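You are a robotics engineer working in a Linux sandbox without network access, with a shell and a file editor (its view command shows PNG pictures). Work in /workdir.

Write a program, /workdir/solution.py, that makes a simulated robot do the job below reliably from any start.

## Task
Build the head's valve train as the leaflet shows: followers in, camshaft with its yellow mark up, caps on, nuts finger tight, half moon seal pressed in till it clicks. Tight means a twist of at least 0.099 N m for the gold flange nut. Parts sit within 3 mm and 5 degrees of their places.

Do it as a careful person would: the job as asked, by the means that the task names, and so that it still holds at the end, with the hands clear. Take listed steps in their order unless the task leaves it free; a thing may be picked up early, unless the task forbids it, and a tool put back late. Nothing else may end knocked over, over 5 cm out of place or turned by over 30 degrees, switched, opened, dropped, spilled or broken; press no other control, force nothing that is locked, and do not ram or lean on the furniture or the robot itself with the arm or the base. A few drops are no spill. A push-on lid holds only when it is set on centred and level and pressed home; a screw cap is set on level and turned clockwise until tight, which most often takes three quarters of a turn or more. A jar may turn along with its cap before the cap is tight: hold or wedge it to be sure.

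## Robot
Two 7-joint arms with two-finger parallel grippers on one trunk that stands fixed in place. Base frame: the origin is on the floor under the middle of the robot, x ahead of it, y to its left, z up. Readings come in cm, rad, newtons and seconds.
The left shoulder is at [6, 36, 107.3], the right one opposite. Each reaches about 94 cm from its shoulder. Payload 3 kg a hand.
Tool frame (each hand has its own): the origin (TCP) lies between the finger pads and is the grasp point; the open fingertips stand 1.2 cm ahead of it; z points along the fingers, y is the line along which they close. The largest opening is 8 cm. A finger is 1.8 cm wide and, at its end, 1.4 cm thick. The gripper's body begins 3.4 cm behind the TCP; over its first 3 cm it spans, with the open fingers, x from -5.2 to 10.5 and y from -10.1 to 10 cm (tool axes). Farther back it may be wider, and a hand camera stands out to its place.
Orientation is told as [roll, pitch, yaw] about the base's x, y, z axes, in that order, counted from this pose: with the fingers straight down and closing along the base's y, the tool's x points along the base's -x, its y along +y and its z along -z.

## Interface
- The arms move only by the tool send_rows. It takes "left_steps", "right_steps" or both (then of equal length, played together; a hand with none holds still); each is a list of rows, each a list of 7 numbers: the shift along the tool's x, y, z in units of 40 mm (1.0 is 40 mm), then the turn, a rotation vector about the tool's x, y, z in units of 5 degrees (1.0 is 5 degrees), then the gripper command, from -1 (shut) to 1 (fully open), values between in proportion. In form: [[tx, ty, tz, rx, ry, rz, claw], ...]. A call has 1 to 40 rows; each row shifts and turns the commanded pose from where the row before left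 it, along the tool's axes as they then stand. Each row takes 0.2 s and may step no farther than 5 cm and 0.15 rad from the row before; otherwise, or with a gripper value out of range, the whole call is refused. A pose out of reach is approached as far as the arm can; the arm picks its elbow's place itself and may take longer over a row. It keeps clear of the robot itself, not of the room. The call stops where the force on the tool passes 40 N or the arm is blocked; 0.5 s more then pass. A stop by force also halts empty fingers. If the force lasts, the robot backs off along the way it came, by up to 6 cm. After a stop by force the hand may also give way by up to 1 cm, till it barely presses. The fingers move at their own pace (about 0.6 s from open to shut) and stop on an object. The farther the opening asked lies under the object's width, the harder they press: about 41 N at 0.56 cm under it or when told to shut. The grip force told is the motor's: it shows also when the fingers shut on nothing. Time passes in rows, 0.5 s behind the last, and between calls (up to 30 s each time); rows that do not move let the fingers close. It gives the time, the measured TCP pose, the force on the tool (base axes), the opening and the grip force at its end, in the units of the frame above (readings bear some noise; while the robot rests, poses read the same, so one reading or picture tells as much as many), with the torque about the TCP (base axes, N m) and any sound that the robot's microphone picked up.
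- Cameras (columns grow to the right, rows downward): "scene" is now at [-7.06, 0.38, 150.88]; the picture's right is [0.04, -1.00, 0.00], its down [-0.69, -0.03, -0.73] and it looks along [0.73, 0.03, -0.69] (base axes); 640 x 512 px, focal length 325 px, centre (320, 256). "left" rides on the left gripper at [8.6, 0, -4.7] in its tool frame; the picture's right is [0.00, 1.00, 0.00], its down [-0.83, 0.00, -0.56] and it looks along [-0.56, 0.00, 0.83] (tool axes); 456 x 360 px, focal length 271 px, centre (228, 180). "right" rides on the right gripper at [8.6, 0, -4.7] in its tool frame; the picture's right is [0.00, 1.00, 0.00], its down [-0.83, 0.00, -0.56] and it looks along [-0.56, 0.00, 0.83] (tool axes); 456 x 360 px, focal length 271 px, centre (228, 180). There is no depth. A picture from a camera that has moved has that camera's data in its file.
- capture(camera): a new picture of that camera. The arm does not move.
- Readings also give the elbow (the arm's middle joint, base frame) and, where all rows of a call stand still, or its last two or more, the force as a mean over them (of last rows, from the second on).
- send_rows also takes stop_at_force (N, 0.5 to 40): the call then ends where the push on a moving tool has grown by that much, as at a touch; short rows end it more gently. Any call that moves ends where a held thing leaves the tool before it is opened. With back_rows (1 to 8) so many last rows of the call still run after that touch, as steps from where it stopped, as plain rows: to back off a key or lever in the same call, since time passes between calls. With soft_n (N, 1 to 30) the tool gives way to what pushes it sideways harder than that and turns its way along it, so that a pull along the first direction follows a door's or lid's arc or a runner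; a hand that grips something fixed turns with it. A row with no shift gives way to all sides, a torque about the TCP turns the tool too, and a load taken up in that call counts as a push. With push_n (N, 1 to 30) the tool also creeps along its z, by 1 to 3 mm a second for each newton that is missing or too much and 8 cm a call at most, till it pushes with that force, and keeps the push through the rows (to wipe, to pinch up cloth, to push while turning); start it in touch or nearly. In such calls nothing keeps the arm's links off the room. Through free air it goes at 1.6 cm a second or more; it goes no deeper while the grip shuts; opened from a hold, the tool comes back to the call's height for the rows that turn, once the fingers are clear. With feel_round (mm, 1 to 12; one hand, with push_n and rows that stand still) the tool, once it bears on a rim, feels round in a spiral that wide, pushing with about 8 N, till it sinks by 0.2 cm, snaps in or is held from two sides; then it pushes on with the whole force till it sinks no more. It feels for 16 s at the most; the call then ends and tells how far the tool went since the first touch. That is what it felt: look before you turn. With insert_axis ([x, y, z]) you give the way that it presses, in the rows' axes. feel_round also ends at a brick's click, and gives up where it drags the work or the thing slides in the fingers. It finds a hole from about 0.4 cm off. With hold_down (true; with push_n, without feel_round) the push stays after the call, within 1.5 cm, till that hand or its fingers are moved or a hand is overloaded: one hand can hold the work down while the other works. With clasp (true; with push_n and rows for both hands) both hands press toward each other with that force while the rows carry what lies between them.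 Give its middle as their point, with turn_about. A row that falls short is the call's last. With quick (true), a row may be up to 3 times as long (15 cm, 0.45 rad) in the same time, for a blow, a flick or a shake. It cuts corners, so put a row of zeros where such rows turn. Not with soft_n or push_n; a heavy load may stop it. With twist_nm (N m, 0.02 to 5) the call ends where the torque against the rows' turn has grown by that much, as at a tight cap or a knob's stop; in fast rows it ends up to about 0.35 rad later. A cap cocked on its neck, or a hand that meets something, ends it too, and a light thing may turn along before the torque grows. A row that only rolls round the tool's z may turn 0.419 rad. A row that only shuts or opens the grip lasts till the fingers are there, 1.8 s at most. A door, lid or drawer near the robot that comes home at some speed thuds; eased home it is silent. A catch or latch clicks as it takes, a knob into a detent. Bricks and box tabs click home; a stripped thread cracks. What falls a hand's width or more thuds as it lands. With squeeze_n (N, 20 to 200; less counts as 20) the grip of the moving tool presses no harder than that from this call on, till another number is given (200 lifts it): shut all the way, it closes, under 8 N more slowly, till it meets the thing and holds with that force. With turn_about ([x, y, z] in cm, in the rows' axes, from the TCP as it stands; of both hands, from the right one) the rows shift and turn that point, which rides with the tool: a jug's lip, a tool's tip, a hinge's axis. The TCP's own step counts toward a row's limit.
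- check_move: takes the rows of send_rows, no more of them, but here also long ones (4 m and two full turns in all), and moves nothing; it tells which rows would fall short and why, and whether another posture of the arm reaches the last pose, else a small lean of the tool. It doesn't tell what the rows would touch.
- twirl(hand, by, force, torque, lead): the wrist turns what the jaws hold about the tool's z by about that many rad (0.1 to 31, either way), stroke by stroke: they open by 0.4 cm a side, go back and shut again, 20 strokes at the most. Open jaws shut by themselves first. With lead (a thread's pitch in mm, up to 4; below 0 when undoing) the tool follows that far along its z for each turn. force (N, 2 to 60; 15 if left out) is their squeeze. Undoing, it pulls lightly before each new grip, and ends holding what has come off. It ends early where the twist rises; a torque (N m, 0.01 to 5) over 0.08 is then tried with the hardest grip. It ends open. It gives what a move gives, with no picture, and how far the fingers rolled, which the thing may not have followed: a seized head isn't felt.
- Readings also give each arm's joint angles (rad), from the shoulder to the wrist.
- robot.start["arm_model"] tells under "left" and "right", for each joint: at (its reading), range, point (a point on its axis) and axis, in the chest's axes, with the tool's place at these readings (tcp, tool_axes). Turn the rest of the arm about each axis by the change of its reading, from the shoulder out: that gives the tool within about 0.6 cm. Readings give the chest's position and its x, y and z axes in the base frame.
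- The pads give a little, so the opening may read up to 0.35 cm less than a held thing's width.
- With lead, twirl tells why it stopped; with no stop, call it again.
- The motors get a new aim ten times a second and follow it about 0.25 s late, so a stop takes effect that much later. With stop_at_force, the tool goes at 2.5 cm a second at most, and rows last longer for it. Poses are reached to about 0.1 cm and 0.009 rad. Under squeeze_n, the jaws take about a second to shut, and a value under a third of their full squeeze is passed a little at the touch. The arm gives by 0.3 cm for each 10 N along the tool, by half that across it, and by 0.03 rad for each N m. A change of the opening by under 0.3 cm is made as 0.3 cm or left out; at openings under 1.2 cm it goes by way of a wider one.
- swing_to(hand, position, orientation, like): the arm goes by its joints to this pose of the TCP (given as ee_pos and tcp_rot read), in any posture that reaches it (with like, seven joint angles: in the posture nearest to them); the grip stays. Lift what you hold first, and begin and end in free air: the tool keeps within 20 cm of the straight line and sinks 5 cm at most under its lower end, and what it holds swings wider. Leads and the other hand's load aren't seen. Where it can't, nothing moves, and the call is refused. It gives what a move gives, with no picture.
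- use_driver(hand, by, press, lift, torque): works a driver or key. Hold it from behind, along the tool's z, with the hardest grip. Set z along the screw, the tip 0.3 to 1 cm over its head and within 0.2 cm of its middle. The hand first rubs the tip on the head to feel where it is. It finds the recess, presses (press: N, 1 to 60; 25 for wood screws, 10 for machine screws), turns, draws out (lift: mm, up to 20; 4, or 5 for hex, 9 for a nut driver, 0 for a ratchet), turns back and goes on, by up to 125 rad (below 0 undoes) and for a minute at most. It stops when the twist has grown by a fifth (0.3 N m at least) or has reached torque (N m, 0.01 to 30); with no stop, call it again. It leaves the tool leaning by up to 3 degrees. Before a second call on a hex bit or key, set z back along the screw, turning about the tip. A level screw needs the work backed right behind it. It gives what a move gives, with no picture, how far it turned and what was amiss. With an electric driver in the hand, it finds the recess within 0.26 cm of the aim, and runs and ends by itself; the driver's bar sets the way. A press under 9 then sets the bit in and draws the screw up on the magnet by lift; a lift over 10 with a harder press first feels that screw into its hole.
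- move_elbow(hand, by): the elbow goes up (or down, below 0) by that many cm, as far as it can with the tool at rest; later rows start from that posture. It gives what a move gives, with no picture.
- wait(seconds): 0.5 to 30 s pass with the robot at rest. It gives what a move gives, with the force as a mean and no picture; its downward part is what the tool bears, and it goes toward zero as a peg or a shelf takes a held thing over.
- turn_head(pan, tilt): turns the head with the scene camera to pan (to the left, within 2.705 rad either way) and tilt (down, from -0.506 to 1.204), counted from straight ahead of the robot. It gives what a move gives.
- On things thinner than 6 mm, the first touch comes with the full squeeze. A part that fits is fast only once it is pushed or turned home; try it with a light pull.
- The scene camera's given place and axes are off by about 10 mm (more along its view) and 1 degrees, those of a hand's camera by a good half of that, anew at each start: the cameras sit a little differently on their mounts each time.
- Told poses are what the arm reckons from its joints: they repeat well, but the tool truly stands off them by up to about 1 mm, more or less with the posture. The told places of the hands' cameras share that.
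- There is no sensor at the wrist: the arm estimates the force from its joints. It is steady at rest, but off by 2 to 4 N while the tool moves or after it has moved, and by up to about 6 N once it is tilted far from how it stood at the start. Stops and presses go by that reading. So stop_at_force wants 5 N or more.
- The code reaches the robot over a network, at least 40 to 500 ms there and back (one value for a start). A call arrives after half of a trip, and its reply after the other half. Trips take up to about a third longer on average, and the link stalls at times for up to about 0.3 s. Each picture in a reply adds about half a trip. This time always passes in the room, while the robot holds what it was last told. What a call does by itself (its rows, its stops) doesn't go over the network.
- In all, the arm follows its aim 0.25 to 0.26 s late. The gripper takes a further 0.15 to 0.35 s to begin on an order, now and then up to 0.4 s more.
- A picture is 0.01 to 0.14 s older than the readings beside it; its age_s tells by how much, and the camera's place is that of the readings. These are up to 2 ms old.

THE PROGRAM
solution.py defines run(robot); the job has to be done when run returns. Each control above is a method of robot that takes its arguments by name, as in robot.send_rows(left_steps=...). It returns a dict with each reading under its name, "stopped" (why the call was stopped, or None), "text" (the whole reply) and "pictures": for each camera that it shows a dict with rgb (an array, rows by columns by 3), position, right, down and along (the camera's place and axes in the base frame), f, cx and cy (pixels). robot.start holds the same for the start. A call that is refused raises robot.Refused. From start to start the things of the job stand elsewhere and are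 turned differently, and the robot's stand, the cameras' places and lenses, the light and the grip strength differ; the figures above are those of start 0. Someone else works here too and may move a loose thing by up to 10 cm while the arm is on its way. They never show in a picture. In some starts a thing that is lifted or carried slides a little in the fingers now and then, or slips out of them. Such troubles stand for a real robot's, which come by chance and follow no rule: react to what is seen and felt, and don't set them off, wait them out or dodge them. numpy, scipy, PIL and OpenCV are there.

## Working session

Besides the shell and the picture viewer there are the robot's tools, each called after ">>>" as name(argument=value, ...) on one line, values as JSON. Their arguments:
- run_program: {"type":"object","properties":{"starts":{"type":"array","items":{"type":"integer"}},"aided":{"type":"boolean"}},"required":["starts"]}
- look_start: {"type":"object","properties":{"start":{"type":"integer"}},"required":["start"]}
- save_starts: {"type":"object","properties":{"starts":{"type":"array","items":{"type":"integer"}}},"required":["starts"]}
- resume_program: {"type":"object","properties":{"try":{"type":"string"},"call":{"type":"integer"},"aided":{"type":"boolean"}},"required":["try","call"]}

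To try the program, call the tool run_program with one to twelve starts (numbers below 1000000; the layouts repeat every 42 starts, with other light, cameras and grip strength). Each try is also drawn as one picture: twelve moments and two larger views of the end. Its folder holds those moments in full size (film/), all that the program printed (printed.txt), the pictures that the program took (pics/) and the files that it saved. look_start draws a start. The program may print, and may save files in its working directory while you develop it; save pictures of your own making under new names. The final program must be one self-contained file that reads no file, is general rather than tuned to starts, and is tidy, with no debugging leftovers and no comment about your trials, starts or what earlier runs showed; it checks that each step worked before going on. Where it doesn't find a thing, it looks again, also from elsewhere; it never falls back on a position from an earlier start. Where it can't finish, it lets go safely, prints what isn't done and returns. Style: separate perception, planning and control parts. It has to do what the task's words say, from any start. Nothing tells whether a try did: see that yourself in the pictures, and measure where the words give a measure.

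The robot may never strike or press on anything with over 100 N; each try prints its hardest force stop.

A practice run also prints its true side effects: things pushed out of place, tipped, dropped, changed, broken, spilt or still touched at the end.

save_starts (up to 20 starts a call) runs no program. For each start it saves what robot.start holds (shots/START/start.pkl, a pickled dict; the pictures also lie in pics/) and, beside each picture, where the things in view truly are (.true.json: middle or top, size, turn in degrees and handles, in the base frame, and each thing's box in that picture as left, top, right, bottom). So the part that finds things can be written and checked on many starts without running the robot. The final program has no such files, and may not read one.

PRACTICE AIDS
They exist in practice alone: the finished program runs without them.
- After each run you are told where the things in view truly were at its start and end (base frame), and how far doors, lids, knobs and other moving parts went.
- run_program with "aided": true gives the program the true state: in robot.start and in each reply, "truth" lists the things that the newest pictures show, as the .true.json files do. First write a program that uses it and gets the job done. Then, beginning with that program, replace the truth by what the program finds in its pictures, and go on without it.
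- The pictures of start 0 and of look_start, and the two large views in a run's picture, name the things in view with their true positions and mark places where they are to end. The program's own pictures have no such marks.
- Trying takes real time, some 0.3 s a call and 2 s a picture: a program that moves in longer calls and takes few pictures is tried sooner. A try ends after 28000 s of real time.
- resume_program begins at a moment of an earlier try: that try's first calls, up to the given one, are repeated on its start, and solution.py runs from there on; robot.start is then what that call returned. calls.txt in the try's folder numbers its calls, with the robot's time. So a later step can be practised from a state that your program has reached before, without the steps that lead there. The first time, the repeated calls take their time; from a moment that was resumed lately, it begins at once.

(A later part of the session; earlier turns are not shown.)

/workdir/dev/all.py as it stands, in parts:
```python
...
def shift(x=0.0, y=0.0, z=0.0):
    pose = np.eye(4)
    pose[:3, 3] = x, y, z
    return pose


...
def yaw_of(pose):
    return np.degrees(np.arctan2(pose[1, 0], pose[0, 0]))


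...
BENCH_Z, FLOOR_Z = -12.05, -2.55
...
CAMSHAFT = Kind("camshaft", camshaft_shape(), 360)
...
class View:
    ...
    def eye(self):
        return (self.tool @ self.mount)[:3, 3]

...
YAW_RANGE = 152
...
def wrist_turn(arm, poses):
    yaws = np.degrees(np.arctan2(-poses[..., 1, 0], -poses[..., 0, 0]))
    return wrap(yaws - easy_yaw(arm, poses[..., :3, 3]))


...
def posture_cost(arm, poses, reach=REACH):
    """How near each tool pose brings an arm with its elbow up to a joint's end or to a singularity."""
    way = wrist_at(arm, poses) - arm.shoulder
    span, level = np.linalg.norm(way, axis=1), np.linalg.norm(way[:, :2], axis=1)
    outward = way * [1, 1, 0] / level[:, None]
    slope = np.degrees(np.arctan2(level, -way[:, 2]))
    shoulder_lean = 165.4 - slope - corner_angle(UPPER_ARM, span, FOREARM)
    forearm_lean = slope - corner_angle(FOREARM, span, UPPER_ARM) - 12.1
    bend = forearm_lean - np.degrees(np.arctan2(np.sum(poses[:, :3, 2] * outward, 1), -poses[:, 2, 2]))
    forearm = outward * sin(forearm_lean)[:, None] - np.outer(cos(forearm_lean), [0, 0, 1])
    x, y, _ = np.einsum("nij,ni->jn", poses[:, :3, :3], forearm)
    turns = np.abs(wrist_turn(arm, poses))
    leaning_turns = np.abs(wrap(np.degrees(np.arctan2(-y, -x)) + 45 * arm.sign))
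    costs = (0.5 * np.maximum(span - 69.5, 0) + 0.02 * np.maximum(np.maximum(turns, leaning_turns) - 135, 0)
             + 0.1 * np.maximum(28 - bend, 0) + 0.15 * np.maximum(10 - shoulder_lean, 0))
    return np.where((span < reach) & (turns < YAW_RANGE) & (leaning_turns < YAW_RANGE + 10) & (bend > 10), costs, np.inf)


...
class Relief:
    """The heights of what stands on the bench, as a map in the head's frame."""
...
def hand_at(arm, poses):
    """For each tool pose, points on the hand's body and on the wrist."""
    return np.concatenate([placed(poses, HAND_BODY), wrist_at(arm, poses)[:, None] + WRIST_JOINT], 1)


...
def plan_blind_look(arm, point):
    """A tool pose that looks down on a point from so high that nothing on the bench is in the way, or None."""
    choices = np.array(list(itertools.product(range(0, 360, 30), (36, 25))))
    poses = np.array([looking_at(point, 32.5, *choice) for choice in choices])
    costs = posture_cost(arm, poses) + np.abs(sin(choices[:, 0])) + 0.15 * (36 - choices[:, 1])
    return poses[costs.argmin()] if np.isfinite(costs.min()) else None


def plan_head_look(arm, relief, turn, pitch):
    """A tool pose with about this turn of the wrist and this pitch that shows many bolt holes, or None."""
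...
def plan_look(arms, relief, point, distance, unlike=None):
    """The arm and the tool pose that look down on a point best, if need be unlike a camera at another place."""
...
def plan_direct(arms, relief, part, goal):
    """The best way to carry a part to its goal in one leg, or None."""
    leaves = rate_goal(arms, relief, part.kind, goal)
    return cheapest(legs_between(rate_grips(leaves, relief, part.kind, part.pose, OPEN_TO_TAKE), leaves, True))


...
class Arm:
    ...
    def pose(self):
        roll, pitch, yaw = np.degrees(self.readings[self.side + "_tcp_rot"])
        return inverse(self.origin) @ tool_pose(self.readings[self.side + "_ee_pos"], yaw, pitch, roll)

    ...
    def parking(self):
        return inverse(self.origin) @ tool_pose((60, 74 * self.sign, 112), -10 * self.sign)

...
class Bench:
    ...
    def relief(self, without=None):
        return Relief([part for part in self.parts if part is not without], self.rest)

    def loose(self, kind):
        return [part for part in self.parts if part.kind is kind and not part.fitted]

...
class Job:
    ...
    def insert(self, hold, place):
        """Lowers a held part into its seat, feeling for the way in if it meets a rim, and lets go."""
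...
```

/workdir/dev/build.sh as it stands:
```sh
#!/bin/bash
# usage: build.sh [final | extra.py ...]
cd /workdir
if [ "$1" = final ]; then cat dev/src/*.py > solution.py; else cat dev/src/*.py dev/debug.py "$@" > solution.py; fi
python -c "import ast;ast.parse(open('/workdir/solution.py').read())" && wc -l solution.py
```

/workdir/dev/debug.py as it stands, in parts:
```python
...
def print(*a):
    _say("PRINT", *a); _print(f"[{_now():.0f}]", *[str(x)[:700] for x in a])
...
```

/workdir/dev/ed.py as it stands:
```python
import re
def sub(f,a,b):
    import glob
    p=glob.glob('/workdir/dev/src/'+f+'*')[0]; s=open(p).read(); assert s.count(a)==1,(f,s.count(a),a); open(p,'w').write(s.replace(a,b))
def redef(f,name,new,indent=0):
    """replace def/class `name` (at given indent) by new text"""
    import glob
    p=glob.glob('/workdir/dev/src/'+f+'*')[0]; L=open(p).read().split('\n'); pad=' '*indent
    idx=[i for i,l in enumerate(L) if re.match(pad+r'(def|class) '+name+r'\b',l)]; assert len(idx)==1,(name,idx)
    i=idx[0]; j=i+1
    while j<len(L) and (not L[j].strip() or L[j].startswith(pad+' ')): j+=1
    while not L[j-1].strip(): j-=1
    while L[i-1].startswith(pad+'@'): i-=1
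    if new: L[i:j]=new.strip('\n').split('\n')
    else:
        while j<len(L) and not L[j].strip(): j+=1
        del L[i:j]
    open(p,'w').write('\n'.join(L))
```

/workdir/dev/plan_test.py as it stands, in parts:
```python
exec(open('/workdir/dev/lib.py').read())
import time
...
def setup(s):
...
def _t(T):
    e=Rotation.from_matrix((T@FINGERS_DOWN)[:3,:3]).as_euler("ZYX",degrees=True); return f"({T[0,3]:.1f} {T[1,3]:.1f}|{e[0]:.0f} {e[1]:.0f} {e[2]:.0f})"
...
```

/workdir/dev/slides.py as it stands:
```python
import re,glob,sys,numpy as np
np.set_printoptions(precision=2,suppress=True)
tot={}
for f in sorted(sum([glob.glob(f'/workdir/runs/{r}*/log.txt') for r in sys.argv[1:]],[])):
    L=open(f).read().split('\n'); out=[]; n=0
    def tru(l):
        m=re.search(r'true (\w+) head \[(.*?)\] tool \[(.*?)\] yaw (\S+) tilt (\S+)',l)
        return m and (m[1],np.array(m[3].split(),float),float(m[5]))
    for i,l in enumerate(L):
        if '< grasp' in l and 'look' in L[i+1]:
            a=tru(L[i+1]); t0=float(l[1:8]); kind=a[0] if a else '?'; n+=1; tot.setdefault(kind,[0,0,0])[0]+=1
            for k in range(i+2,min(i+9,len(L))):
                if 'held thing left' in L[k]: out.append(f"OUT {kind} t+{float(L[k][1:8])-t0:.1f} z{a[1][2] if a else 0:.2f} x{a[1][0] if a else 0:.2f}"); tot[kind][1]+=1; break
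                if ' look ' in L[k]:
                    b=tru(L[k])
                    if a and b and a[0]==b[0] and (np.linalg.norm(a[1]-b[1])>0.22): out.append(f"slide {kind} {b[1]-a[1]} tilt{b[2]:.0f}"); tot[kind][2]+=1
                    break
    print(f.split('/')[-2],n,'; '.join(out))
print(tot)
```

```bash
cd /workdir; cat > /tmp/e3.py <<'E'
import sys; sys.path.insert(0,'/workdir/dev')
from ed import *
sub('e','''             + 0.1 * np.maximum(28 - bend, 0) + 0.15 * np.maximum(10 - shoulder_lean, 0))
    return np.where((span < reach) & (turns < YAW_RANGE) & (leaning_turns < YAW_RANGE + 10) & (bend > 10), costs, np.inf)
''','''             + 0.1 * np.maximum(28 - bend, 0) + 0.2 * np.maximum(12 - bend, 0) + 0.15 * np.maximum(10 - shoulder_lean, 0))
    able = (span < reach) & (turns < YAW_RANGE) & np.where(bend > 10, leaning_turns < YAW_RANGE + 10, bend > -29)
    return np.where(able, costs, np.inf)
''')
E
python /tmp/e3.py; cat > /tmp/t3.py <<'E'
import sys; sys.argv=['x']
__name__='x'
exec(open('/workdir/dev/plan_test.py').read())
for s in (16,20,26,28):
    job,o=setup(s); b=job.bench
    c=b.loose(CAMSHAFT)
    leg=plan_direct(job.arms,b.relief(c[0]),c[0],shift())
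    print(s,c[0].pose[:3,3].round(1),round(yaw_of(c[0].pose)),leg and (leg.arm.side,_t(leg.take),_t(leg.leave),round(leg.cost,1)))
for s in (0,7,14,16,20):
    job,o=setup(s); b=job.bench; rel=Relief([],None)
    for arm in job.arms:
        out=[]
        for turn, pitch in [(135, 45), (100, 5), (55, 35), (5, 5), (-45, 35), (-95, 15), (-135, 35), (-20, 25),(75, 15), (120, 25), (140, 5)]:
            p=plan_head_look(arm,rel,turn,pitch); out.append('-' if p is None else _t(p).split('|')[1][:-1]+f' c{posture_cost(arm,p[None])[0]:.1f}')
        print(s,arm.side,out)
    out=[]
    for x,y in list(b.LOOK_FIRST.values())+b.LOOK_NEXT:
        a,p=plan_look(job.arms,b.relief(),np.array([x,y,BENCH_Z]),27); out.append(a.side[0]+_t(p).split('|')[1][:-3]+f' c{posture_cost(a,p[None])[0]:.1f}')
    print('   ',out)
job,o=setup(0)
for a in job.arms: a.origin=np.eye(4)
for x, y in [(74, -4), (74, -17), (66, -34), (74, 9), (72, 24), (62, 40), (58, -14), (58, 8), (66, -52)]:
    a=job.arms[y<0]; p=plan_blind_look(a,np.array([x,y,82.])); print(x,y,p is not None and (_t(p),p[2,3].round(1),posture_cost(a,p[None]).round(1),hand_at(a,p[None])[0,:,2].min().round(1)))
print([(a.side,posture_cost(a,a.parking[None]),wrist_turn(a,a.parking)) for a in job.arms])
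E
python /tmp/t3.py
```

```text
16 [-14.9  -0.   -7.8] -5 ('right', '(-15.4 -4.7|85 -0 -20)', '(-0.1 -4.8|90 -0 -20)', np.float64(17.8))
20 [-14.7   1.6  -7.8] -5 ('right', '(-15.2 -3.1|85 -0 -20)', '(-0.1 -4.8|90 -0 -20)', np.float64(8.2))
26 [-14.1   2.4  -7.8] 1 ('left', '(-14.1 -2.4|-89 0 30)', '(-0.1 -4.8|-90 -0 30)', np.float64(6.3))
28 [-15.4   0.7  -7.8] 1 ('right', '(-15.4 -4.1|91 0 -20)', '(-0.1 -4.8|90 -0 -20)', np.float64(6.9))
0 left ['153 25 0 c0.0', '-172 15 0 c0.0', '-127 35 0 c0.1', '-77 15 15 c0.0', '-27 5 15 c0.6', '23 15 -15 c0.6', '63 35 -15 c0.0', '-52 5 15 c0.0', '-147 15 0 c0.0', '168 25 0 c0.0', '148 15 0 c0.1']
0 right ['-155 25 0 c0.0', '170 15 0 c0.0', '125 35 0 c0.0', '75 15 -15 c0.0', '25 5 -15 c0.3', '-25 15 15 c0.3', '-65 35 15 c0.0', '50 5 -15 c0.0', '145 15 0 c0.0', '-170 25 0 c0.0', '-150 15 -15 c0.5']
    ['l-90 42 c0.0', 'l60 42 c0.0', 'r-60 42 c0.0', 'r-90 42 c0.0', 'r120 42  c0.0', 'l-90 42 c0.0', 'l-120 42 c0.0', 'r-60 42 c0.0', 'r-60 42 c0.0', 'r90 42 c0.0', 'r120 42  c0.0']
7 left ['160 25 0 c0.2', '-165 15 0 c0.0', '-120 35 0 c0.0', '-70 15 15 c0.0', '-20 5 0 c0.3', '30 15 -15 c0.0', '70 35 -15 c0.0', '-45 15 15 c0.0', '-140 15 0 c0.0', '175 25 0 c0.0', '155 15 0 c0.1']
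7 right ['-149 35 0 c1.4', '176 25 0 c0.0', '131 35 -15 c0.0', '81 5 -15 c0.0', '31 -5 0 c0.1', '-19 5 15 c0.0', '-59 35 15 c0.0', '56 5 -15 c0.0', '151 35 0 c0.1', '-164 25 0 c0.0', '-144 15 0 c0.2']
    ['l-90 42 c0.0', 'l60 42 c0.0', 'r-60 42 c0.0', 'r-90 42 c0.1', 'l180 42 c0.6', 'l-90 42 c0.0', 'l-120 42 c0.0', 'l-90 42 c0.0', 'r-60 42 c0.0', 'r90 42 c0.0', 'r120 42  c0.0']
14 left ['147 35 0 c1.2', '-178 25 0 c0.0', '-133 35 15 c0.0', '-83 5 15 c0.0', '-33 -5 0 c0.0', '17 15 -30 c0.1', '57 35 -15 c0.0', '-58 5 15 c0.4', '-153 15 15 c0.3', '162 25 0 c0.0', '142 15 0 c0.3']
14 right ['-161 25 0 c0.2', '164 5 0 c0.1', '119 35 0 c0.0', '69 15 -15 c0.0', '19 5 0 c0.7', '-31 15 15 c0.0', '-71 35 15 c0.0', '44 15 -15 c0.7', '139 15 0 c0.0', '-176 25 0 c0.0', '-156 15 0 c0.1']
    ['l-120 42 c0.0', 'r90 42 c0.0', 'r60 42 c0.0', 'r-90 42 c0.0', 'r120 42  c0.0', 'l-90 42 c0.0', 'l-120 42 c0.0', 'l-120 42 c0.0', 'r-60 42 c0.0', 'r90 42 c0.0', 'r90 42 c0.1']
16 left ['129 35 0 c0.0', '164 35 -0 c0.0', '-151 35 15 c0.0', '-101 5 15 c0.1', '-', '-1 5 -15 c0.7', '39 35 -15 c0.6', '-76 -5 15 c0.8', '-171 25 0 c0.1', '144 25 0 c0.0', '124 15 -15 c0.1']
16 right ['180 15 0 c1.2', '145 15 15 c0.0', '100 35 0 c0.0', '50 5 0 c0.0', '0 25 0 c0.0', '-50 15 0 c0.0', '-90 35 0 c0.0', '25 25 0 c0.0', '120 15 0 c0.6', '165 15 0 c1.2', '-175 5 0 c0.0']
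    ['r-30 42 c0.0', 'r60 42 c0.0', 'r0 42 c0.0', 'r-90 42 c0.0', 'r-120 42 c0.0', 'r120 42  c0.0', 'l-150 42 c0.0', 'r90 42 c0.0', 'r30 42 c0.0', 'r30 42 c0.0', 'r90 42 c0.1']
20 left ['142 35 0 c0.0', '177 35 0 c0.0', '-138 35 15 c0.0', '-88 -5 15 c0.4', '-', '-', '52 35 -30 c0.0', '-', '-158 15 15 c0.2', '157 35 0 c0.1', '137 25 0 c0.2']
20 right ['-168 25 0 c0.5', '157 15 0 c0.0', '112 35 0 c0.0', '62 15 -15 c0.0', '12 5 0 c0.0', '-38 15 15 c0.0', '-78 35 0 c0.0', '37 15 -15 c0.0', '132 15 0 c0.0', '177 25 0 c0.3', '-163 5 0 c0.1']
    ['r150 42 c0.0', 'r-60 42 c0.0', 'r60 42 c0.0', 'r-90 42 c0.1', 'r-120 42 c0.3', 'r120 42  c0.0', 'l-150 42 c0.2', 'r90 42 c0.0', 'r60 42 c0.0', 'r60 42 c0.0', 'r90 42 c0.0']
74 -4 ('(65.6 0.9|150 36 0)', np.float64(105.2), array([0.]), np.float64(105.7))
74 -17 ('(65.6 -12.1|150 36 0)', np.float64(105.2), array([0.]), np.float64(105.7))
66 -34 ('(70.9 -25.6|60 36 0)', np.float64(105.2), array([0.]), np.float64(105.7))
74 9 ('(65.6 4.1|-150 36 0)', np.float64(105.2), array([0.]), np.float64(105.7))
72 24 ('(67.1 15.6|-120 36 0)', np.float64(105.2), array([0.]), np.float64(105.7))
62 40 ('(66.9 48.4|60 36 0)', np.float64(105.2), array([0.]), np.float64(105.7))
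58 -14 ('(66.4 -18.9|-30 36 0)', np.float64(105.2), array([0.]), np.float64(105.7))
58 8 ('(66.4 12.9|30 36 -0)', np.float64(105.2), array([0.]), np.float64(105.7))
66 -52 ('(70.9 -43.6|60 36 0)', np.float64(105.2), array([0.]), np.float64(105.7))
[('left', array([0.]), np.float64(-0.1320900157422784)), ('right', array([0.]), np.float64(0.14628343554642242))]
```

```bash
cd /workdir; dev/build.sh; python -m pyflakes dev/all.py 2>/dev/null | head
```

```text
1847 solution.py
```

>>> run_program(starts=[3,5,6,16,20,26,14,28,1], aided=true)

```text
start 3: the program ran to its end; ended at 2107 s after 702 calls; force stops 0; side effects: none; picture: runs/029_start3/film.png
truly, at the start (base frame, cm): cam follower middle [65.7, 26.0, 74.3], turned -92.0 degrees; cam follower middle [65.4, 19.8, 74.3], turned -92.0 degrees; cam follower middle [71.7, 25.8, 74.3], turned -92.0 degrees; cam follower middle [71.4, 19.6, 74.3], turned -92.0 degrees; cam follower middle [77.7, 25.5, 74.3], turned -92.0 degrees; cam follower middle [77.4, 19.3, 74.3], turned -92.0 degrees; new camshaft middle [63.5, -0.8, 76.2], turned -99.0 degrees; cam cap middle [70.9, -25.5, 73.8], turned 0.0 degrees; cam cap middle [75.5, -25.4, 73.8], turned 0.0 degrees; cam cap middle [80.1, -25.4, 73.8], turned 0.0 degrees; gold flange nut middle [61.7, -21.0, 73.3], turned -90.0 degrees; gold flange nut middle [61.7, -25.5, 73.3], turned -90.0 degrees; gold flange nut middle [61.7, -30.0, 73.3], turned -90.0 degrees; gold flange nut middle [66.3, -21.0, 73.3], turned -90.0 degrees; gold flange nut middle [66.3, -25.5, 73.3], turned -90.0 degrees; gold flange nut middle [66.3, -30.0, 73.3], turned -90.0 degrees
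truly, at the end (base frame, cm): cam follower middle [79.5, -7.9, 81.0], turned -1.0 degrees; cam follower middle [79.5, -13.3, 81.0], turned 0.0 degrees; cam follower middle [79.5, -3.7, 81.0], turned -6.0 degrees; cam follower middle [79.5, 1.7, 81.0], turned -122.0 degrees; cam follower middle [79.5, 5.9, 81.0], turned -131.0 degrees; cam follower middle [79.5, 11.3, 81.0], turned -120.0 degrees; new camshaft middle [79.5, -2.4, 84.0], turned -90.0 degrees; cam cap middle [79.5, -1.0, 85.1], turned -89.0 degrees; cam cap middle [79.5, 8.6, 85.1], turned -90.0 degrees; cam cap middle [79.5, -10.6, 85.1], turned -90.0 degrees; gold flange nut middle [77.1, 8.6, 86.6], turned -91.0 degrees; gold flange nut middle [81.9, 8.6, 86.6], turned -101.0 degrees; gold flange nut middle [81.9, -1.0, 86.6], turned 18.0 degrees; gold flange nut middle [77.1, -1.0, 86.6], turned -166.0 degrees; half moon seal middle [86.6, -25.4, 73.7], turned -90.0 degrees; black boot middle [62.3, -49.5, 74.6], turned -90.0 degrees
[217] the part left the fingers
[247] something is in the way at the follower
[264] something is in the way at the follower
[461] the part left the fingers
[2083] no way to bring a seal to its place
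[2083] no way to bring a seal to its place
[2083] no way to bring a seal to its place
[2083] no way to bring a seal to its place
[2083] no way to bring a seal to its place
[2083] no way to bring a seal to its place
[2083] no way to bring a seal to its place
[2083] no way to bring a seal to its place
[2083] no way to bring a seal to its place
[2083] no way to bring a seal to its place
[2083] no way to bring a seal to its place
[2083] no way to bring a seal to its place
[2083] stopped: gave up on a seal
[2107] not done: 1 x seal

start 5: the program ran to its end; ended at 2195 s after 725 calls; force stops 0; side effects: none; picture: runs/029_start5/film.png
truly, at the start (base frame, cm): cam follower middle [63.3, 25.8, 74.3], turned -81.0 degrees; cam follower middle [64.3, 19.6, 74.3], turned -81.0 degrees; cam follower middle [69.3, 26.7, 74.3], turned -81.0 degrees; cam follower middle [70.2, 20.5, 74.3], turned -81.0 degrees; cam follower middle [75.2, 27.6, 74.3], turned -81.0 degrees; cam follower middle [76.1, 21.5, 74.3], turned -81.0 degrees; new camshaft middle [63.3, -1.3, 76.2], turned -94.0 degrees; cam cap middle [71.9, -27.2, 73.8], turned -4.0 degrees; cam cap middle [76.5, -27.5, 73.8], turned -4.0 degrees; cam cap middle [81.1, -27.8, 73.8], turned -4.0 degrees; gold flange nut middle [63.1, -22.1, 73.3], turned -94.0 degrees; gold flange nut middle [62.8, -26.6, 73.3], turned -94.0 degrees; gold flange nut middle [62.5, -31.1, 73.3], turned -94.0 degrees; gold flange nut middle [67.7, -22.4, 73.3], turned -94.0 degrees; gold flange nut middle [67.4, -26.9, 73.3], turned -94.0 degrees; gold flange nut middle [67.1, -31.4, 73.3], turned -94.0 degrees
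truly, at the end (base frame, cm): cam follower middle [79.5, -7.9, 81.0], turned 152.0 degrees; cam follower middle [79.5, -13.3, 81.0], turned 154.0 degrees; cam follower middle [79.5, 5.9, 81.0], turned -90.0 degrees; cam follower middle [79.5, -3.7, 81.0], turned -15.0 degrees; cam follower middle [79.5, 11.3, 81.0], turned 146.0 degrees; cam follower middle [79.5, 1.7, 81.0], turned -118.0 degrees; new camshaft middle [79.5, -2.3, 84.0], turned -90.0 degrees; cam cap middle [79.5, -1.0, 85.1], turned -90.0 degrees; cam cap middle [79.5, 8.6, 85.1], turned -90.0 degrees; cam cap middle [79.5, -10.6, 85.1], turned -89.0 degrees; half moon seal middle [79.5, 14.2, 83.2], turned 89.0 degrees; black boot middle [62.3, -49.5, 74.6], turned -90.0 degrees
[184] the follower has not gone down into its seat
[1366] the nut is not where it was

start 6: the program ran to its end; ended at 2118 s after 706 calls; force stops 0; side effects: none; picture: runs/029_start6/film.png
truly, at the start (base frame, cm): cam follower middle [71.2, 15.2, 74.3], turned -85.0 degrees; cam follower middle [71.7, 9.1, 74.3], turned -85.0 degrees; cam follower middle [77.1, 15.8, 74.3], turned -85.0 degrees; cam follower middle [77.7, 9.6, 74.3], turned -85.0 degrees; cam follower middle [83.1, 16.3, 74.3], turned -85.0 degrees; cam follower middle [83.7, 10.2, 74.3], turned -85.0 degrees; new camshaft middle [61.7, -11.6, 76.2], turned -89.0 degrees; cam cap middle [72.3, -36.8, 73.8], turned 2.0 degrees; cam cap middle [76.9, -36.6, 73.8], turned 2.0 degrees; cam cap middle [81.5, -36.4, 73.8], turned 2.0 degrees; gold flange nut middle [63.0, -32.6, 73.3], turned -88.0 degrees; gold flange nut middle [63.2, -37.1, 73.3], turned -88.0 degrees; gold flange nut middle [63.3, -41.6, 73.3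], turned -88.0 degrees; gold flange nut middle [67.6, -32.5, 73.3], turned -88.0 degrees; gold flange nut middle [67.7, -37.0, 73.3], turned -88.0 degrees; gold flange nut middle [67.9, -41.5, 73.3], turned -88.0 degrees
truly, at the end (base frame, cm): cam follower middle [79.5, -17.9, 81.0], turned -161.0 degrees; cam follower middle [79.5, -13.7, 81.0], turned -48.0 degrees; cam follower middle [79.5, -8.3, 81.0], turned -91.0 degrees; cam follower middle [79.5, -4.1, 81.0], turned -5.0 degrees; cam follower middle [79.5, 1.3, 81.0], turned -102.0 degrees; new camshaft middle [79.5, -12.4, 84.0], turned -90.0 degrees; cam cap middle [79.5, -11.0, 85.1], turned -90.0 degrees; cam cap middle [79.5, -1.4, 85.1], turned -90.0 degrees; cam cap middle [79.5, -20.6, 85.1], turned -89.0 degrees; half moon seal middle [79.5, 4.2, 83.2], turned 91.0 degrees; black boot middle [62.3, -59.5, 74.6], turned -90.0 degrees; black boot middle [62.3, -55.7, 74.6], turned -90.0 degrees; black boot middle [62.3, -51.9, 74.6], turned -90.0 degrees; blue ignition lead middle [77.6, -58.4, 73.8]; red boot middle [62.3, -48.1, 74.6], turned -90.0 degrees
[592] the follower is not where it was

start 16: the program ran to its end; ended at 427 s after 118 calls; force stops 2, the hardest at 40 N; side effects: none; picture: runs/029_start16/film.png
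truly, at the start (base frame, cm): cam follower middle [57.7, -10.5, 74.3], turned -78.0 degrees; cam follower middle [59.0, -16.6, 74.3], turned -78.0 degrees; cam follower middle [63.6, -9.3, 74.3], turned -78.0 degrees; cam follower middle [64.9, -15.3, 74.3], turned -78.0 degrees; cam follower middle [69.5, -8.0, 74.3], turned -78.0 degrees; cam follower middle [70.7, -14.1, 74.3], turned -78.0 degrees; new camshaft middle [49.5, -37.4, 76.2], turned -95.0 degrees; cam cap middle [56.5, -61.8, 73.8], turned -1.0 degrees; cam cap middle [61.1, -61.8, 73.8], turned -1.0 degrees; cam cap middle [65.7, -61.9, 73.8], turned -1.0 degrees; gold flange nut middle [47.4, -57.1, 73.3], turned -91.0 degrees; gold flange nut middle [47.3, -61.6, 73.3], turned -91.0 degrees; gold flange nut middle [47.2, -66.1, 73.3], turned -91.0 degrees; gold flange nut middle [52.0, -57.2, 73.3], turned -91.0 degrees; gold flange nut middle [51.9, -61.7, 73.3], turned -91.0 degrees; gold flange nut middle [51.8, -66.2, 73.3], turned -91.0 degrees
truly, at the end (base frame, cm): cam follower middle [64.5, -48.3, 81.0], turned 127.0 degrees; cam follower middle [59.0, -16.6, 74.3], turned -78.0 degrees; cam follower middle [63.6, -9.3, 74.3], turned -78.0 degrees; cam follower middle [64.9, -15.3, 74.3], turned -78.0 degrees; cam follower middle [69.5, -8.0, 74.3], turned -78.0 degrees; cam follower middle [70.7, -14.1, 74.3], turned -78.0 degrees; new camshaft middle [49.5, -37.4, 76.2], turned -95.0 degrees; cam cap middle [56.5, -61.8, 73.8], turned -1.0 degrees; cam cap middle [61.1, -61.8, 73.8], turned -1.0 degrees; cam cap middle [65.7, -61.9, 73.8], turned -1.0 degrees; gold flange nut middle [47.4, -57.1, 73.3], turned -91.0 degrees; gold flange nut middle [52.0, -57.2, 73.3], turned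 -91.0 degrees; gold flange nut middle [51.9, -61.7, 73.3], turned -91.0 degrees; gold flange nut middle [51.8, -66.2, 73.3], turned -91.0 degrees; half moon seal middle [72.2, -62.0, 73.7], turned -91.0 degrees; red ignition lead middle [62.6, -72.1, 73.8]
[227] the right arm was stopped on its way: stopped in row 37 (right hand): the force on the tool passed its limit at 40 N (the readings are from after the stop); the commanded pose is now the measured one
[244] the right arm was stopped on its way: stopped in row 37 (right hand): the arm was blocked; the commanded pose is now the measured one
[262] the right arm was stopped on its way: stopped in row 37 (right hand): the arm was blocked; the commanded pose is now the measured one
[279] the right arm was stopped on its way: stopped in row 37 (right hand): the arm was blocked (forearm on something outside); the commanded pose is now the measured one
[296] the right arm was stopped on its way: stopped in row 37 (right hand): the force on the tool passed its limit at 40 N (the readings are from after the stop); the commanded pose is now the measured one
[315] the right arm was stopped on its way: stopped in row 37 (right hand): the arm was blocked (forearm on something outside); the commanded pose is now the measured one
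[332] the right arm was stopped on its way: stopped in row 37 (right hand): the arm was blocked; the commanded pose is now the measured one
[350] the right arm was stopped on its way: stopped in row 37 (right hand): the arm was blocked; the commanded pose is now the measured one
[368] the right arm was stopped on its way: stopped in row 37 (right hand): the arm was blocked; the commanded pose is now the measured one
[386] the right arm was stopped on its way: stopped in row 37 (right hand): the arm was blocked; the commanded pose is now the measured one
[403] the right arm was stopped on its way: stopped in row 37 (right hand): the arm was blocked; the commanded pose is now the measured one
[421] the right arm was stopped on its way: stopped in row 37 (right hand): the arm was blocked; the commanded pose is now the measured one
[421] stopped: gave up on a follower
[427] not done: 5 x follower
[427] not done: 1 x camshaft
[427] not done: 3 x cap
[427] not done: 6 x nut
[427] not done: 1 x seal

start 20: the program ran to its end; ended at 872 s after 326 calls; force stops 0; side effects: none; picture: runs/029_start20/film.png
truly, at the start (base frame, cm): cam follower middle [72.1, 6.0, 74.3], turned -92.0 degrees; cam follower middle [71.9, -0.2, 74.3], turned -92.0 degrees; cam follower middle [78.1, 5.7, 74.3], turned -92.0 degrees; cam follower middle [77.9, -0.5, 74.3], turned -92.0 degrees; cam follower middle [84.1, 5.5, 74.3], turned -92.0 degrees; cam follower middle [83.9, -0.7, 74.3], turned -92.0 degrees; new camshaft middle [64.7, -20.8, 76.2], turned -95.0 degrees; cam cap middle [73.2, -45.2, 73.8], turned -3.0 degrees; cam cap middle [77.8, -45.4, 73.8], turned -3.0 degrees; cam cap middle [82.4, -45.6, 73.8], turned -3.0 degrees; gold flange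 nut middle [64.2, -40.3, 73.3], turned -93.0 degrees; gold flange nut middle [64.0, -44.8, 73.3], turned -93.0 degrees; gold flange nut middle [63.8, -49.2, 73.3], turned -93.0 degrees; gold flange nut middle [68.8, -40.5, 73.3], turned -93.0 degrees; gold flange nut middle [68.6, -45.0, 73.3], turned -93.0 degrees; gold flange nut middle [68.4, -49.5, 73.3], turned -93.0 degrees
truly, at the end (base frame, cm): cam follower middle [79.5, -33.3, 81.0], turned -77.0 degrees; cam follower middle [79.5, -18.3, 81.0], turned -122.0 degrees; cam follower middle [80.4, 7.4, 74.7], turned -116.0 degrees; cam follower middle [79.5, -14.1, 81.0], turned -13.0 degrees; new camshaft middle [64.7, -20.8, 76.2], turned -95.0 degrees; cam cap middle [73.2, -45.2, 73.8], turned -3.0 degrees; cam cap middle [77.8, -45.4, 73.8], turned -3.0 degrees; cam cap middle [82.4, -45.6, 73.8], turned -3.0 degrees; gold flange nut middle [64.2, -40.3, 73.3], turned -93.0 degrees; gold flange nut middle [64.0, -44.8, 73.3], turned -93.0 degrees; gold flange nut middle [63.8, -49.2, 73.3], turned -93.0 degrees; gold flange nut middle [68.8, -40.5, 73.3], turned -93.0 degrees; gold flange nut middle [68.6, -45.0, 73.3], turned -93.0 degrees; gold flange nut middle [68.4, -49.5, 73.3], turned -93.0 degrees; half moon seal middle [88.9, -45.9, 73.7], turned -93.0 degrees; black boot middle [62.3, -69.5, 74.6], turned -90.0 degrees
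[230] the part left the fingers
[545] the part left the fingers
[692] the follower is not where it was
[867] stopped: no follower is to be seen
[872] not done: 1 x follower
[872] not done: 1 x camshaft
[872] not done: 3 x cap
[872] not done: 6 x nut
[872] not done: 1 x seal

start 26: the program ran to its end; ended at 2029 s after 694 calls; force stops 0; side effects: flange nut on the floor; picture: runs/029_start26/film.png
truly, at the start (base frame, cm): cam follower middle [66.3, 26.3, 74.3], turned -91.0 degrees; cam follower middle [66.2, 20.1, 74.3], turned -91.0 degrees; cam follower middle [72.3, 26.2, 74.3], turned -91.0 degrees; cam follower middle [72.2, 20.0, 74.3], turned -91.0 degrees; cam follower middle [78.3, 26.0, 74.3], turned -91.0 degrees; cam follower middle [78.2, 19.8, 74.3], turned -91.0 degrees; new camshaft middle [65.5, 0.0, 76.2], turned -89.0 degrees; cam cap middle [72.8, -24.0, 73.8], turned 0.0 degrees; cam cap middle [77.4, -24.0, 73.8], turned 0.0 degrees; cam cap middle [82.0, -24.0, 73.8], turned 0.0 degrees; gold flange nut middle [63.6, -19.5, 73.3], turned -90.0 degrees; gold flange nut middle [63.6, -24.0, 73.3], turned -90.0 degrees; gold flange nut middle [63.6, -28.5, 73.3], turned -90.0 degrees; gold flange nut middle [68.2, -19.5, 73.3], turned -90.0 degrees; gold flange nut middle [68.2, -24.0, 73.3], turned -90.0 degrees; gold flange nut middle [68.2, -28.5, 73.3], turned -90.0 degrees
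truly, at the end (base frame, cm): cam follower middle [79.5, -13.3, 81.0], turned -30.0 degrees; cam follower middle [79.5, -3.7, 81.0], turned -99.0 degrees; cam follower middle [79.5, 5.9, 81.0], turned 121.0 degrees; cam follower middle [79.5, 11.3, 81.0], turned -89.0 degrees; new camshaft middle [79.5, -2.5, 84.0], turned -90.0 degrees; cam cap middle [79.5, -1.0, 85.1], turned -89.0 degrees; cam cap middle [79.5, 8.6, 85.1], turned -91.0 degrees; cam cap middle [79.5, -10.6, 85.1], turned -90.0 degrees; half moon seal middle [88.5, -24.0, 73.7], turned -90.0 degrees; black boot middle [62.3, -49.5, 74.6], turned -90.0 degrees
[1359] the part left the fingers
[2021] stopped: no nut is to be seen
[2029] not done: 1 x nut
[2029] not done: 1 x seal

start 14: the program ran to its end; ended at 2250 s after 722 calls; force stops 1, the hardest at 42 N; side effects: none; picture: runs/029_start14/film.png
truly, at the start (base frame, cm): cam follower middle [72.2, 17.0, 74.3], turned -103.0 degrees; cam follower middle [70.8, 11.0, 74.3], turned -103.0 degrees; cam follower middle [78.0, 15.7, 74.3], turned -103.0 degrees; cam follower middle [76.6, 9.6, 74.3], turned -103.0 degrees; cam follower middle [83.9, 14.3, 74.3], turned -103.0 degrees; cam follower middle [82.5, 8.3, 74.3], turned -103.0 degrees; new camshaft middle [61.7, -12.8, 76.2], turned -91.0 degrees; cam cap middle [71.5, -36.8, 73.8], turned 0.0 degrees; cam cap middle [76.1, -36.8, 73.8], turned 0.0 degrees; cam cap middle [80.7, -36.9, 73.8], turned 0.0 degrees; gold flange nut middle [62.3, -32.2, 73.3], turned -90.0 degrees; gold flange nut middle [62.3, -36.7, 73.3], turned -90.0 degrees; gold flange nut middle [62.2, -41.2, 73.3], turned -90.0 degrees; gold flange nut middle [66.9, -32.3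, 73.3], turned -90.0 degrees; gold flange nut middle [66.9, -36.8, 73.3], turned -90.0 degrees; gold flange nut middle [66.8, -41.3, 73.3], turned -90.0 degrees
truly, at the end (base frame, cm): cam follower middle [79.5, -13.7, 81.0], turned -109.0 degrees; cam follower middle [79.5, -8.3, 81.0], turned -130.0 degrees; cam follower middle [79.5, 1.3, 81.0], turned -126.0 degrees; new camshaft middle [79.5, -12.4, 84.0], turned -90.0 degrees; cam cap middle [79.5, -11.0, 85.1], turned -90.0 degrees; cam cap middle [79.5, -1.4, 85.1], turned -89.0 degrees; cam cap middle [79.5, -20.6, 85.1], turned -89.0 degrees; gold flange nut middle [81.9, -1.4, 86.6], turned 15.0 degrees; gold flange nut middle [77.1, -1.4, 86.6], turned -154.0 degrees; half moon seal middle [79.5, 4.2, 83.2], turned 90.0 degrees; black boot middle [62.3, -59.5, 74.6], turned -90.0 degrees; black boot middle [62.3, -55.7, 74.6], turned -90.0 degrees; black boot middle [62.3, -51.9, 74.6], turned -90.0 degrees; blue ignition lead middle [77.6, -58.4, 73.8]; red boot middle [62.3, -48.1, 74.6], turned -90.0 degrees

start 28: the program ran to its end; ended at 1966 s after 705 calls; force stops 1, the hardest at 42 N; side effects: none; picture: runs/029_start28/film.png
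truly, at the start (base frame, cm): cam follower middle [68.3, 15.1, 74.3], turned -87.0 degrees; cam follower middle [68.6, 8.9, 74.3], turned -87.0 degrees; cam follower middle [74.3, 15.5, 74.3], turned -87.0 degrees; cam follower middle [74.6, 9.3, 74.3], turned -87.0 degrees; cam follower middle [80.3, 15.8, 74.3], turned -87.0 degrees; cam follower middle [80.6, 9.6, 74.3], turned -87.0 degrees; new camshaft middle [64.2, -11.7, 76.2], turned -89.0 degrees; cam cap middle [71.8, -37.4, 73.8], turned 1.0 degrees; cam cap middle [76.4, -37.3, 73.8], turned 1.0 degrees; cam cap middle [81.0, -37.3, 73.8], turned 1.0 degrees; gold flange nut middle [62.5, -33.1, 73.3], turned -89.0 degrees; gold flange nut middle [62.6, -37.6, 73.3], turned -89.0 degrees; gold flange nut middle [62.7, -42.1, 73.3], turned -89.0 degrees; gold flange nut middle [67.1, -33.0, 73.3], turned -89.0 degrees; gold flange nut middle [67.2, -37.5, 73.3], turned -89.0 degrees; gold flange nut middle [67.3, -42.0, 73.3], turned -89.0 degrees
truly, at the end (base frame, cm): cam follower middle [79.5, 1.3, 81.0], turned -107.0 degrees; new camshaft middle [79.5, -12.4, 84.0], turned -90.0 degrees; cam cap middle [79.5, -11.0, 85.1], turned -91.0 degrees; cam cap middle [79.5, -1.4, 85.1], turned -90.0 degrees; cam cap middle [79.5, -20.6, 85.1], turned -89.0 degrees; gold flange nut middle [81.9, -1.4, 86.6], turned 19.0 degrees; gold flange nut middle [77.1, -1.4, 86.6], turned -153.0 degrees; half moon seal middle [79.7, 9.1, 74.1], turned -57.0 degrees; black boot middle [62.3, -59.5, 74.6], turned -90.0 degrees; black boot middle [62.3, -55.7, 74.6], turned -90.0 degrees; black boot middle [62.3, -51.9, 74.6], turned -90.0 degrees; red boot middle [62.3, -48.1, 74.6], turned -90.0 degrees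; blue ignition lead middle [77.6, -58.4, 73.8]
[1514] the nut is not where it was
[1920] the seal is not in its notch
[1941] no way to bring a seal to its place
[1941] no way to bring a seal to its place
[1941] no way to bring a seal to its place
[1941] no way to bring a seal to its place
[1941] no way to bring a seal to its place
[1941] no way to bring a seal to its place
[1941] no way to bring a seal to its place
[1941] no way to bring a seal to its place
[1941] no way to bring a seal to its place
[1941] no way to bring a seal to its place
[1941] stopped: gave up on a seal
[1966] not done: 1 x seal

start 1: the program ran to its end; ended at 2413 s after 731 calls; force stops 1, the hardest at 42 N; side effects: none; picture: runs/029_start1/film.png
truly, at the start (base frame, cm): cam follower middle [62.9, 28.1, 74.3], turned -95.0 degrees; cam follower middle [62.4, 21.9, 74.3], turned -95.0 degrees; cam follower middle [68.8, 27.6, 74.3], turned -95.0 degrees; cam follower middle [68.3, 21.4, 74.3], turned -95.0 degrees; cam follower middle [74.8, 27.1, 74.3], turned -95.0 degrees; cam follower middle [74.3, 20.9, 74.3], turned -95.0 degrees; new camshaft middle [64.8, -0.2, 76.2], turned -88.0 degrees; cam cap middle [69.8, -27.8, 73.8], turned 3.0 degrees; cam cap middle [74.4, -27.5, 73.8], turned 3.0 degrees; cam cap middle [79.0, -27.2, 73.8], turned 3.0 degrees; gold flange nut middle [60.3, -23.8, 73.3], turned -87.0 degrees; gold flange nut middle [60.6, -28.3, 73.3], turned -87.0 degrees; gold flange nut middle [60.9, -32.8, 73.3], turned -87.0 degrees; gold flange nut middle [64.9, -23.6, 73.3], turned -87.0 degrees; gold flange nut middle [65.2, -28.1, 73.3], turned -87.0 degrees; gold flange nut middle [65.5, -32.6, 73.3], turned -87.0 degrees
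truly, at the end (base frame, cm): cam follower middle [79.5, 5.9, 81.0], turned -100.0 degrees; cam follower middle [79.5, -3.7, 81.0], turned -60.0 degrees; cam follower middle [79.5, 11.3, 81.0], turned 128.0 degrees; new camshaft middle [79.5, -2.4, 84.0], turned -90.0 degrees; cam cap middle [79.5, -0.9, 85.1], turned -90.0 degrees; cam cap middle [79.5, 8.6, 85.1], turned -90.0 degrees; cam cap middle [79.5, -10.6, 85.1], turned -90.0 degrees; gold flange nut middle [77.1, 8.6, 86.6], turned -97.0 degrees; gold flange nut middle [81.9, 8.6, 86.6], turned -92.0 degrees; half moon seal middle [79.5, 14.2, 83.2], turned -90.0 degrees; black boot middle [62.3, -49.5, 74.6], turned -90.0 degrees
```

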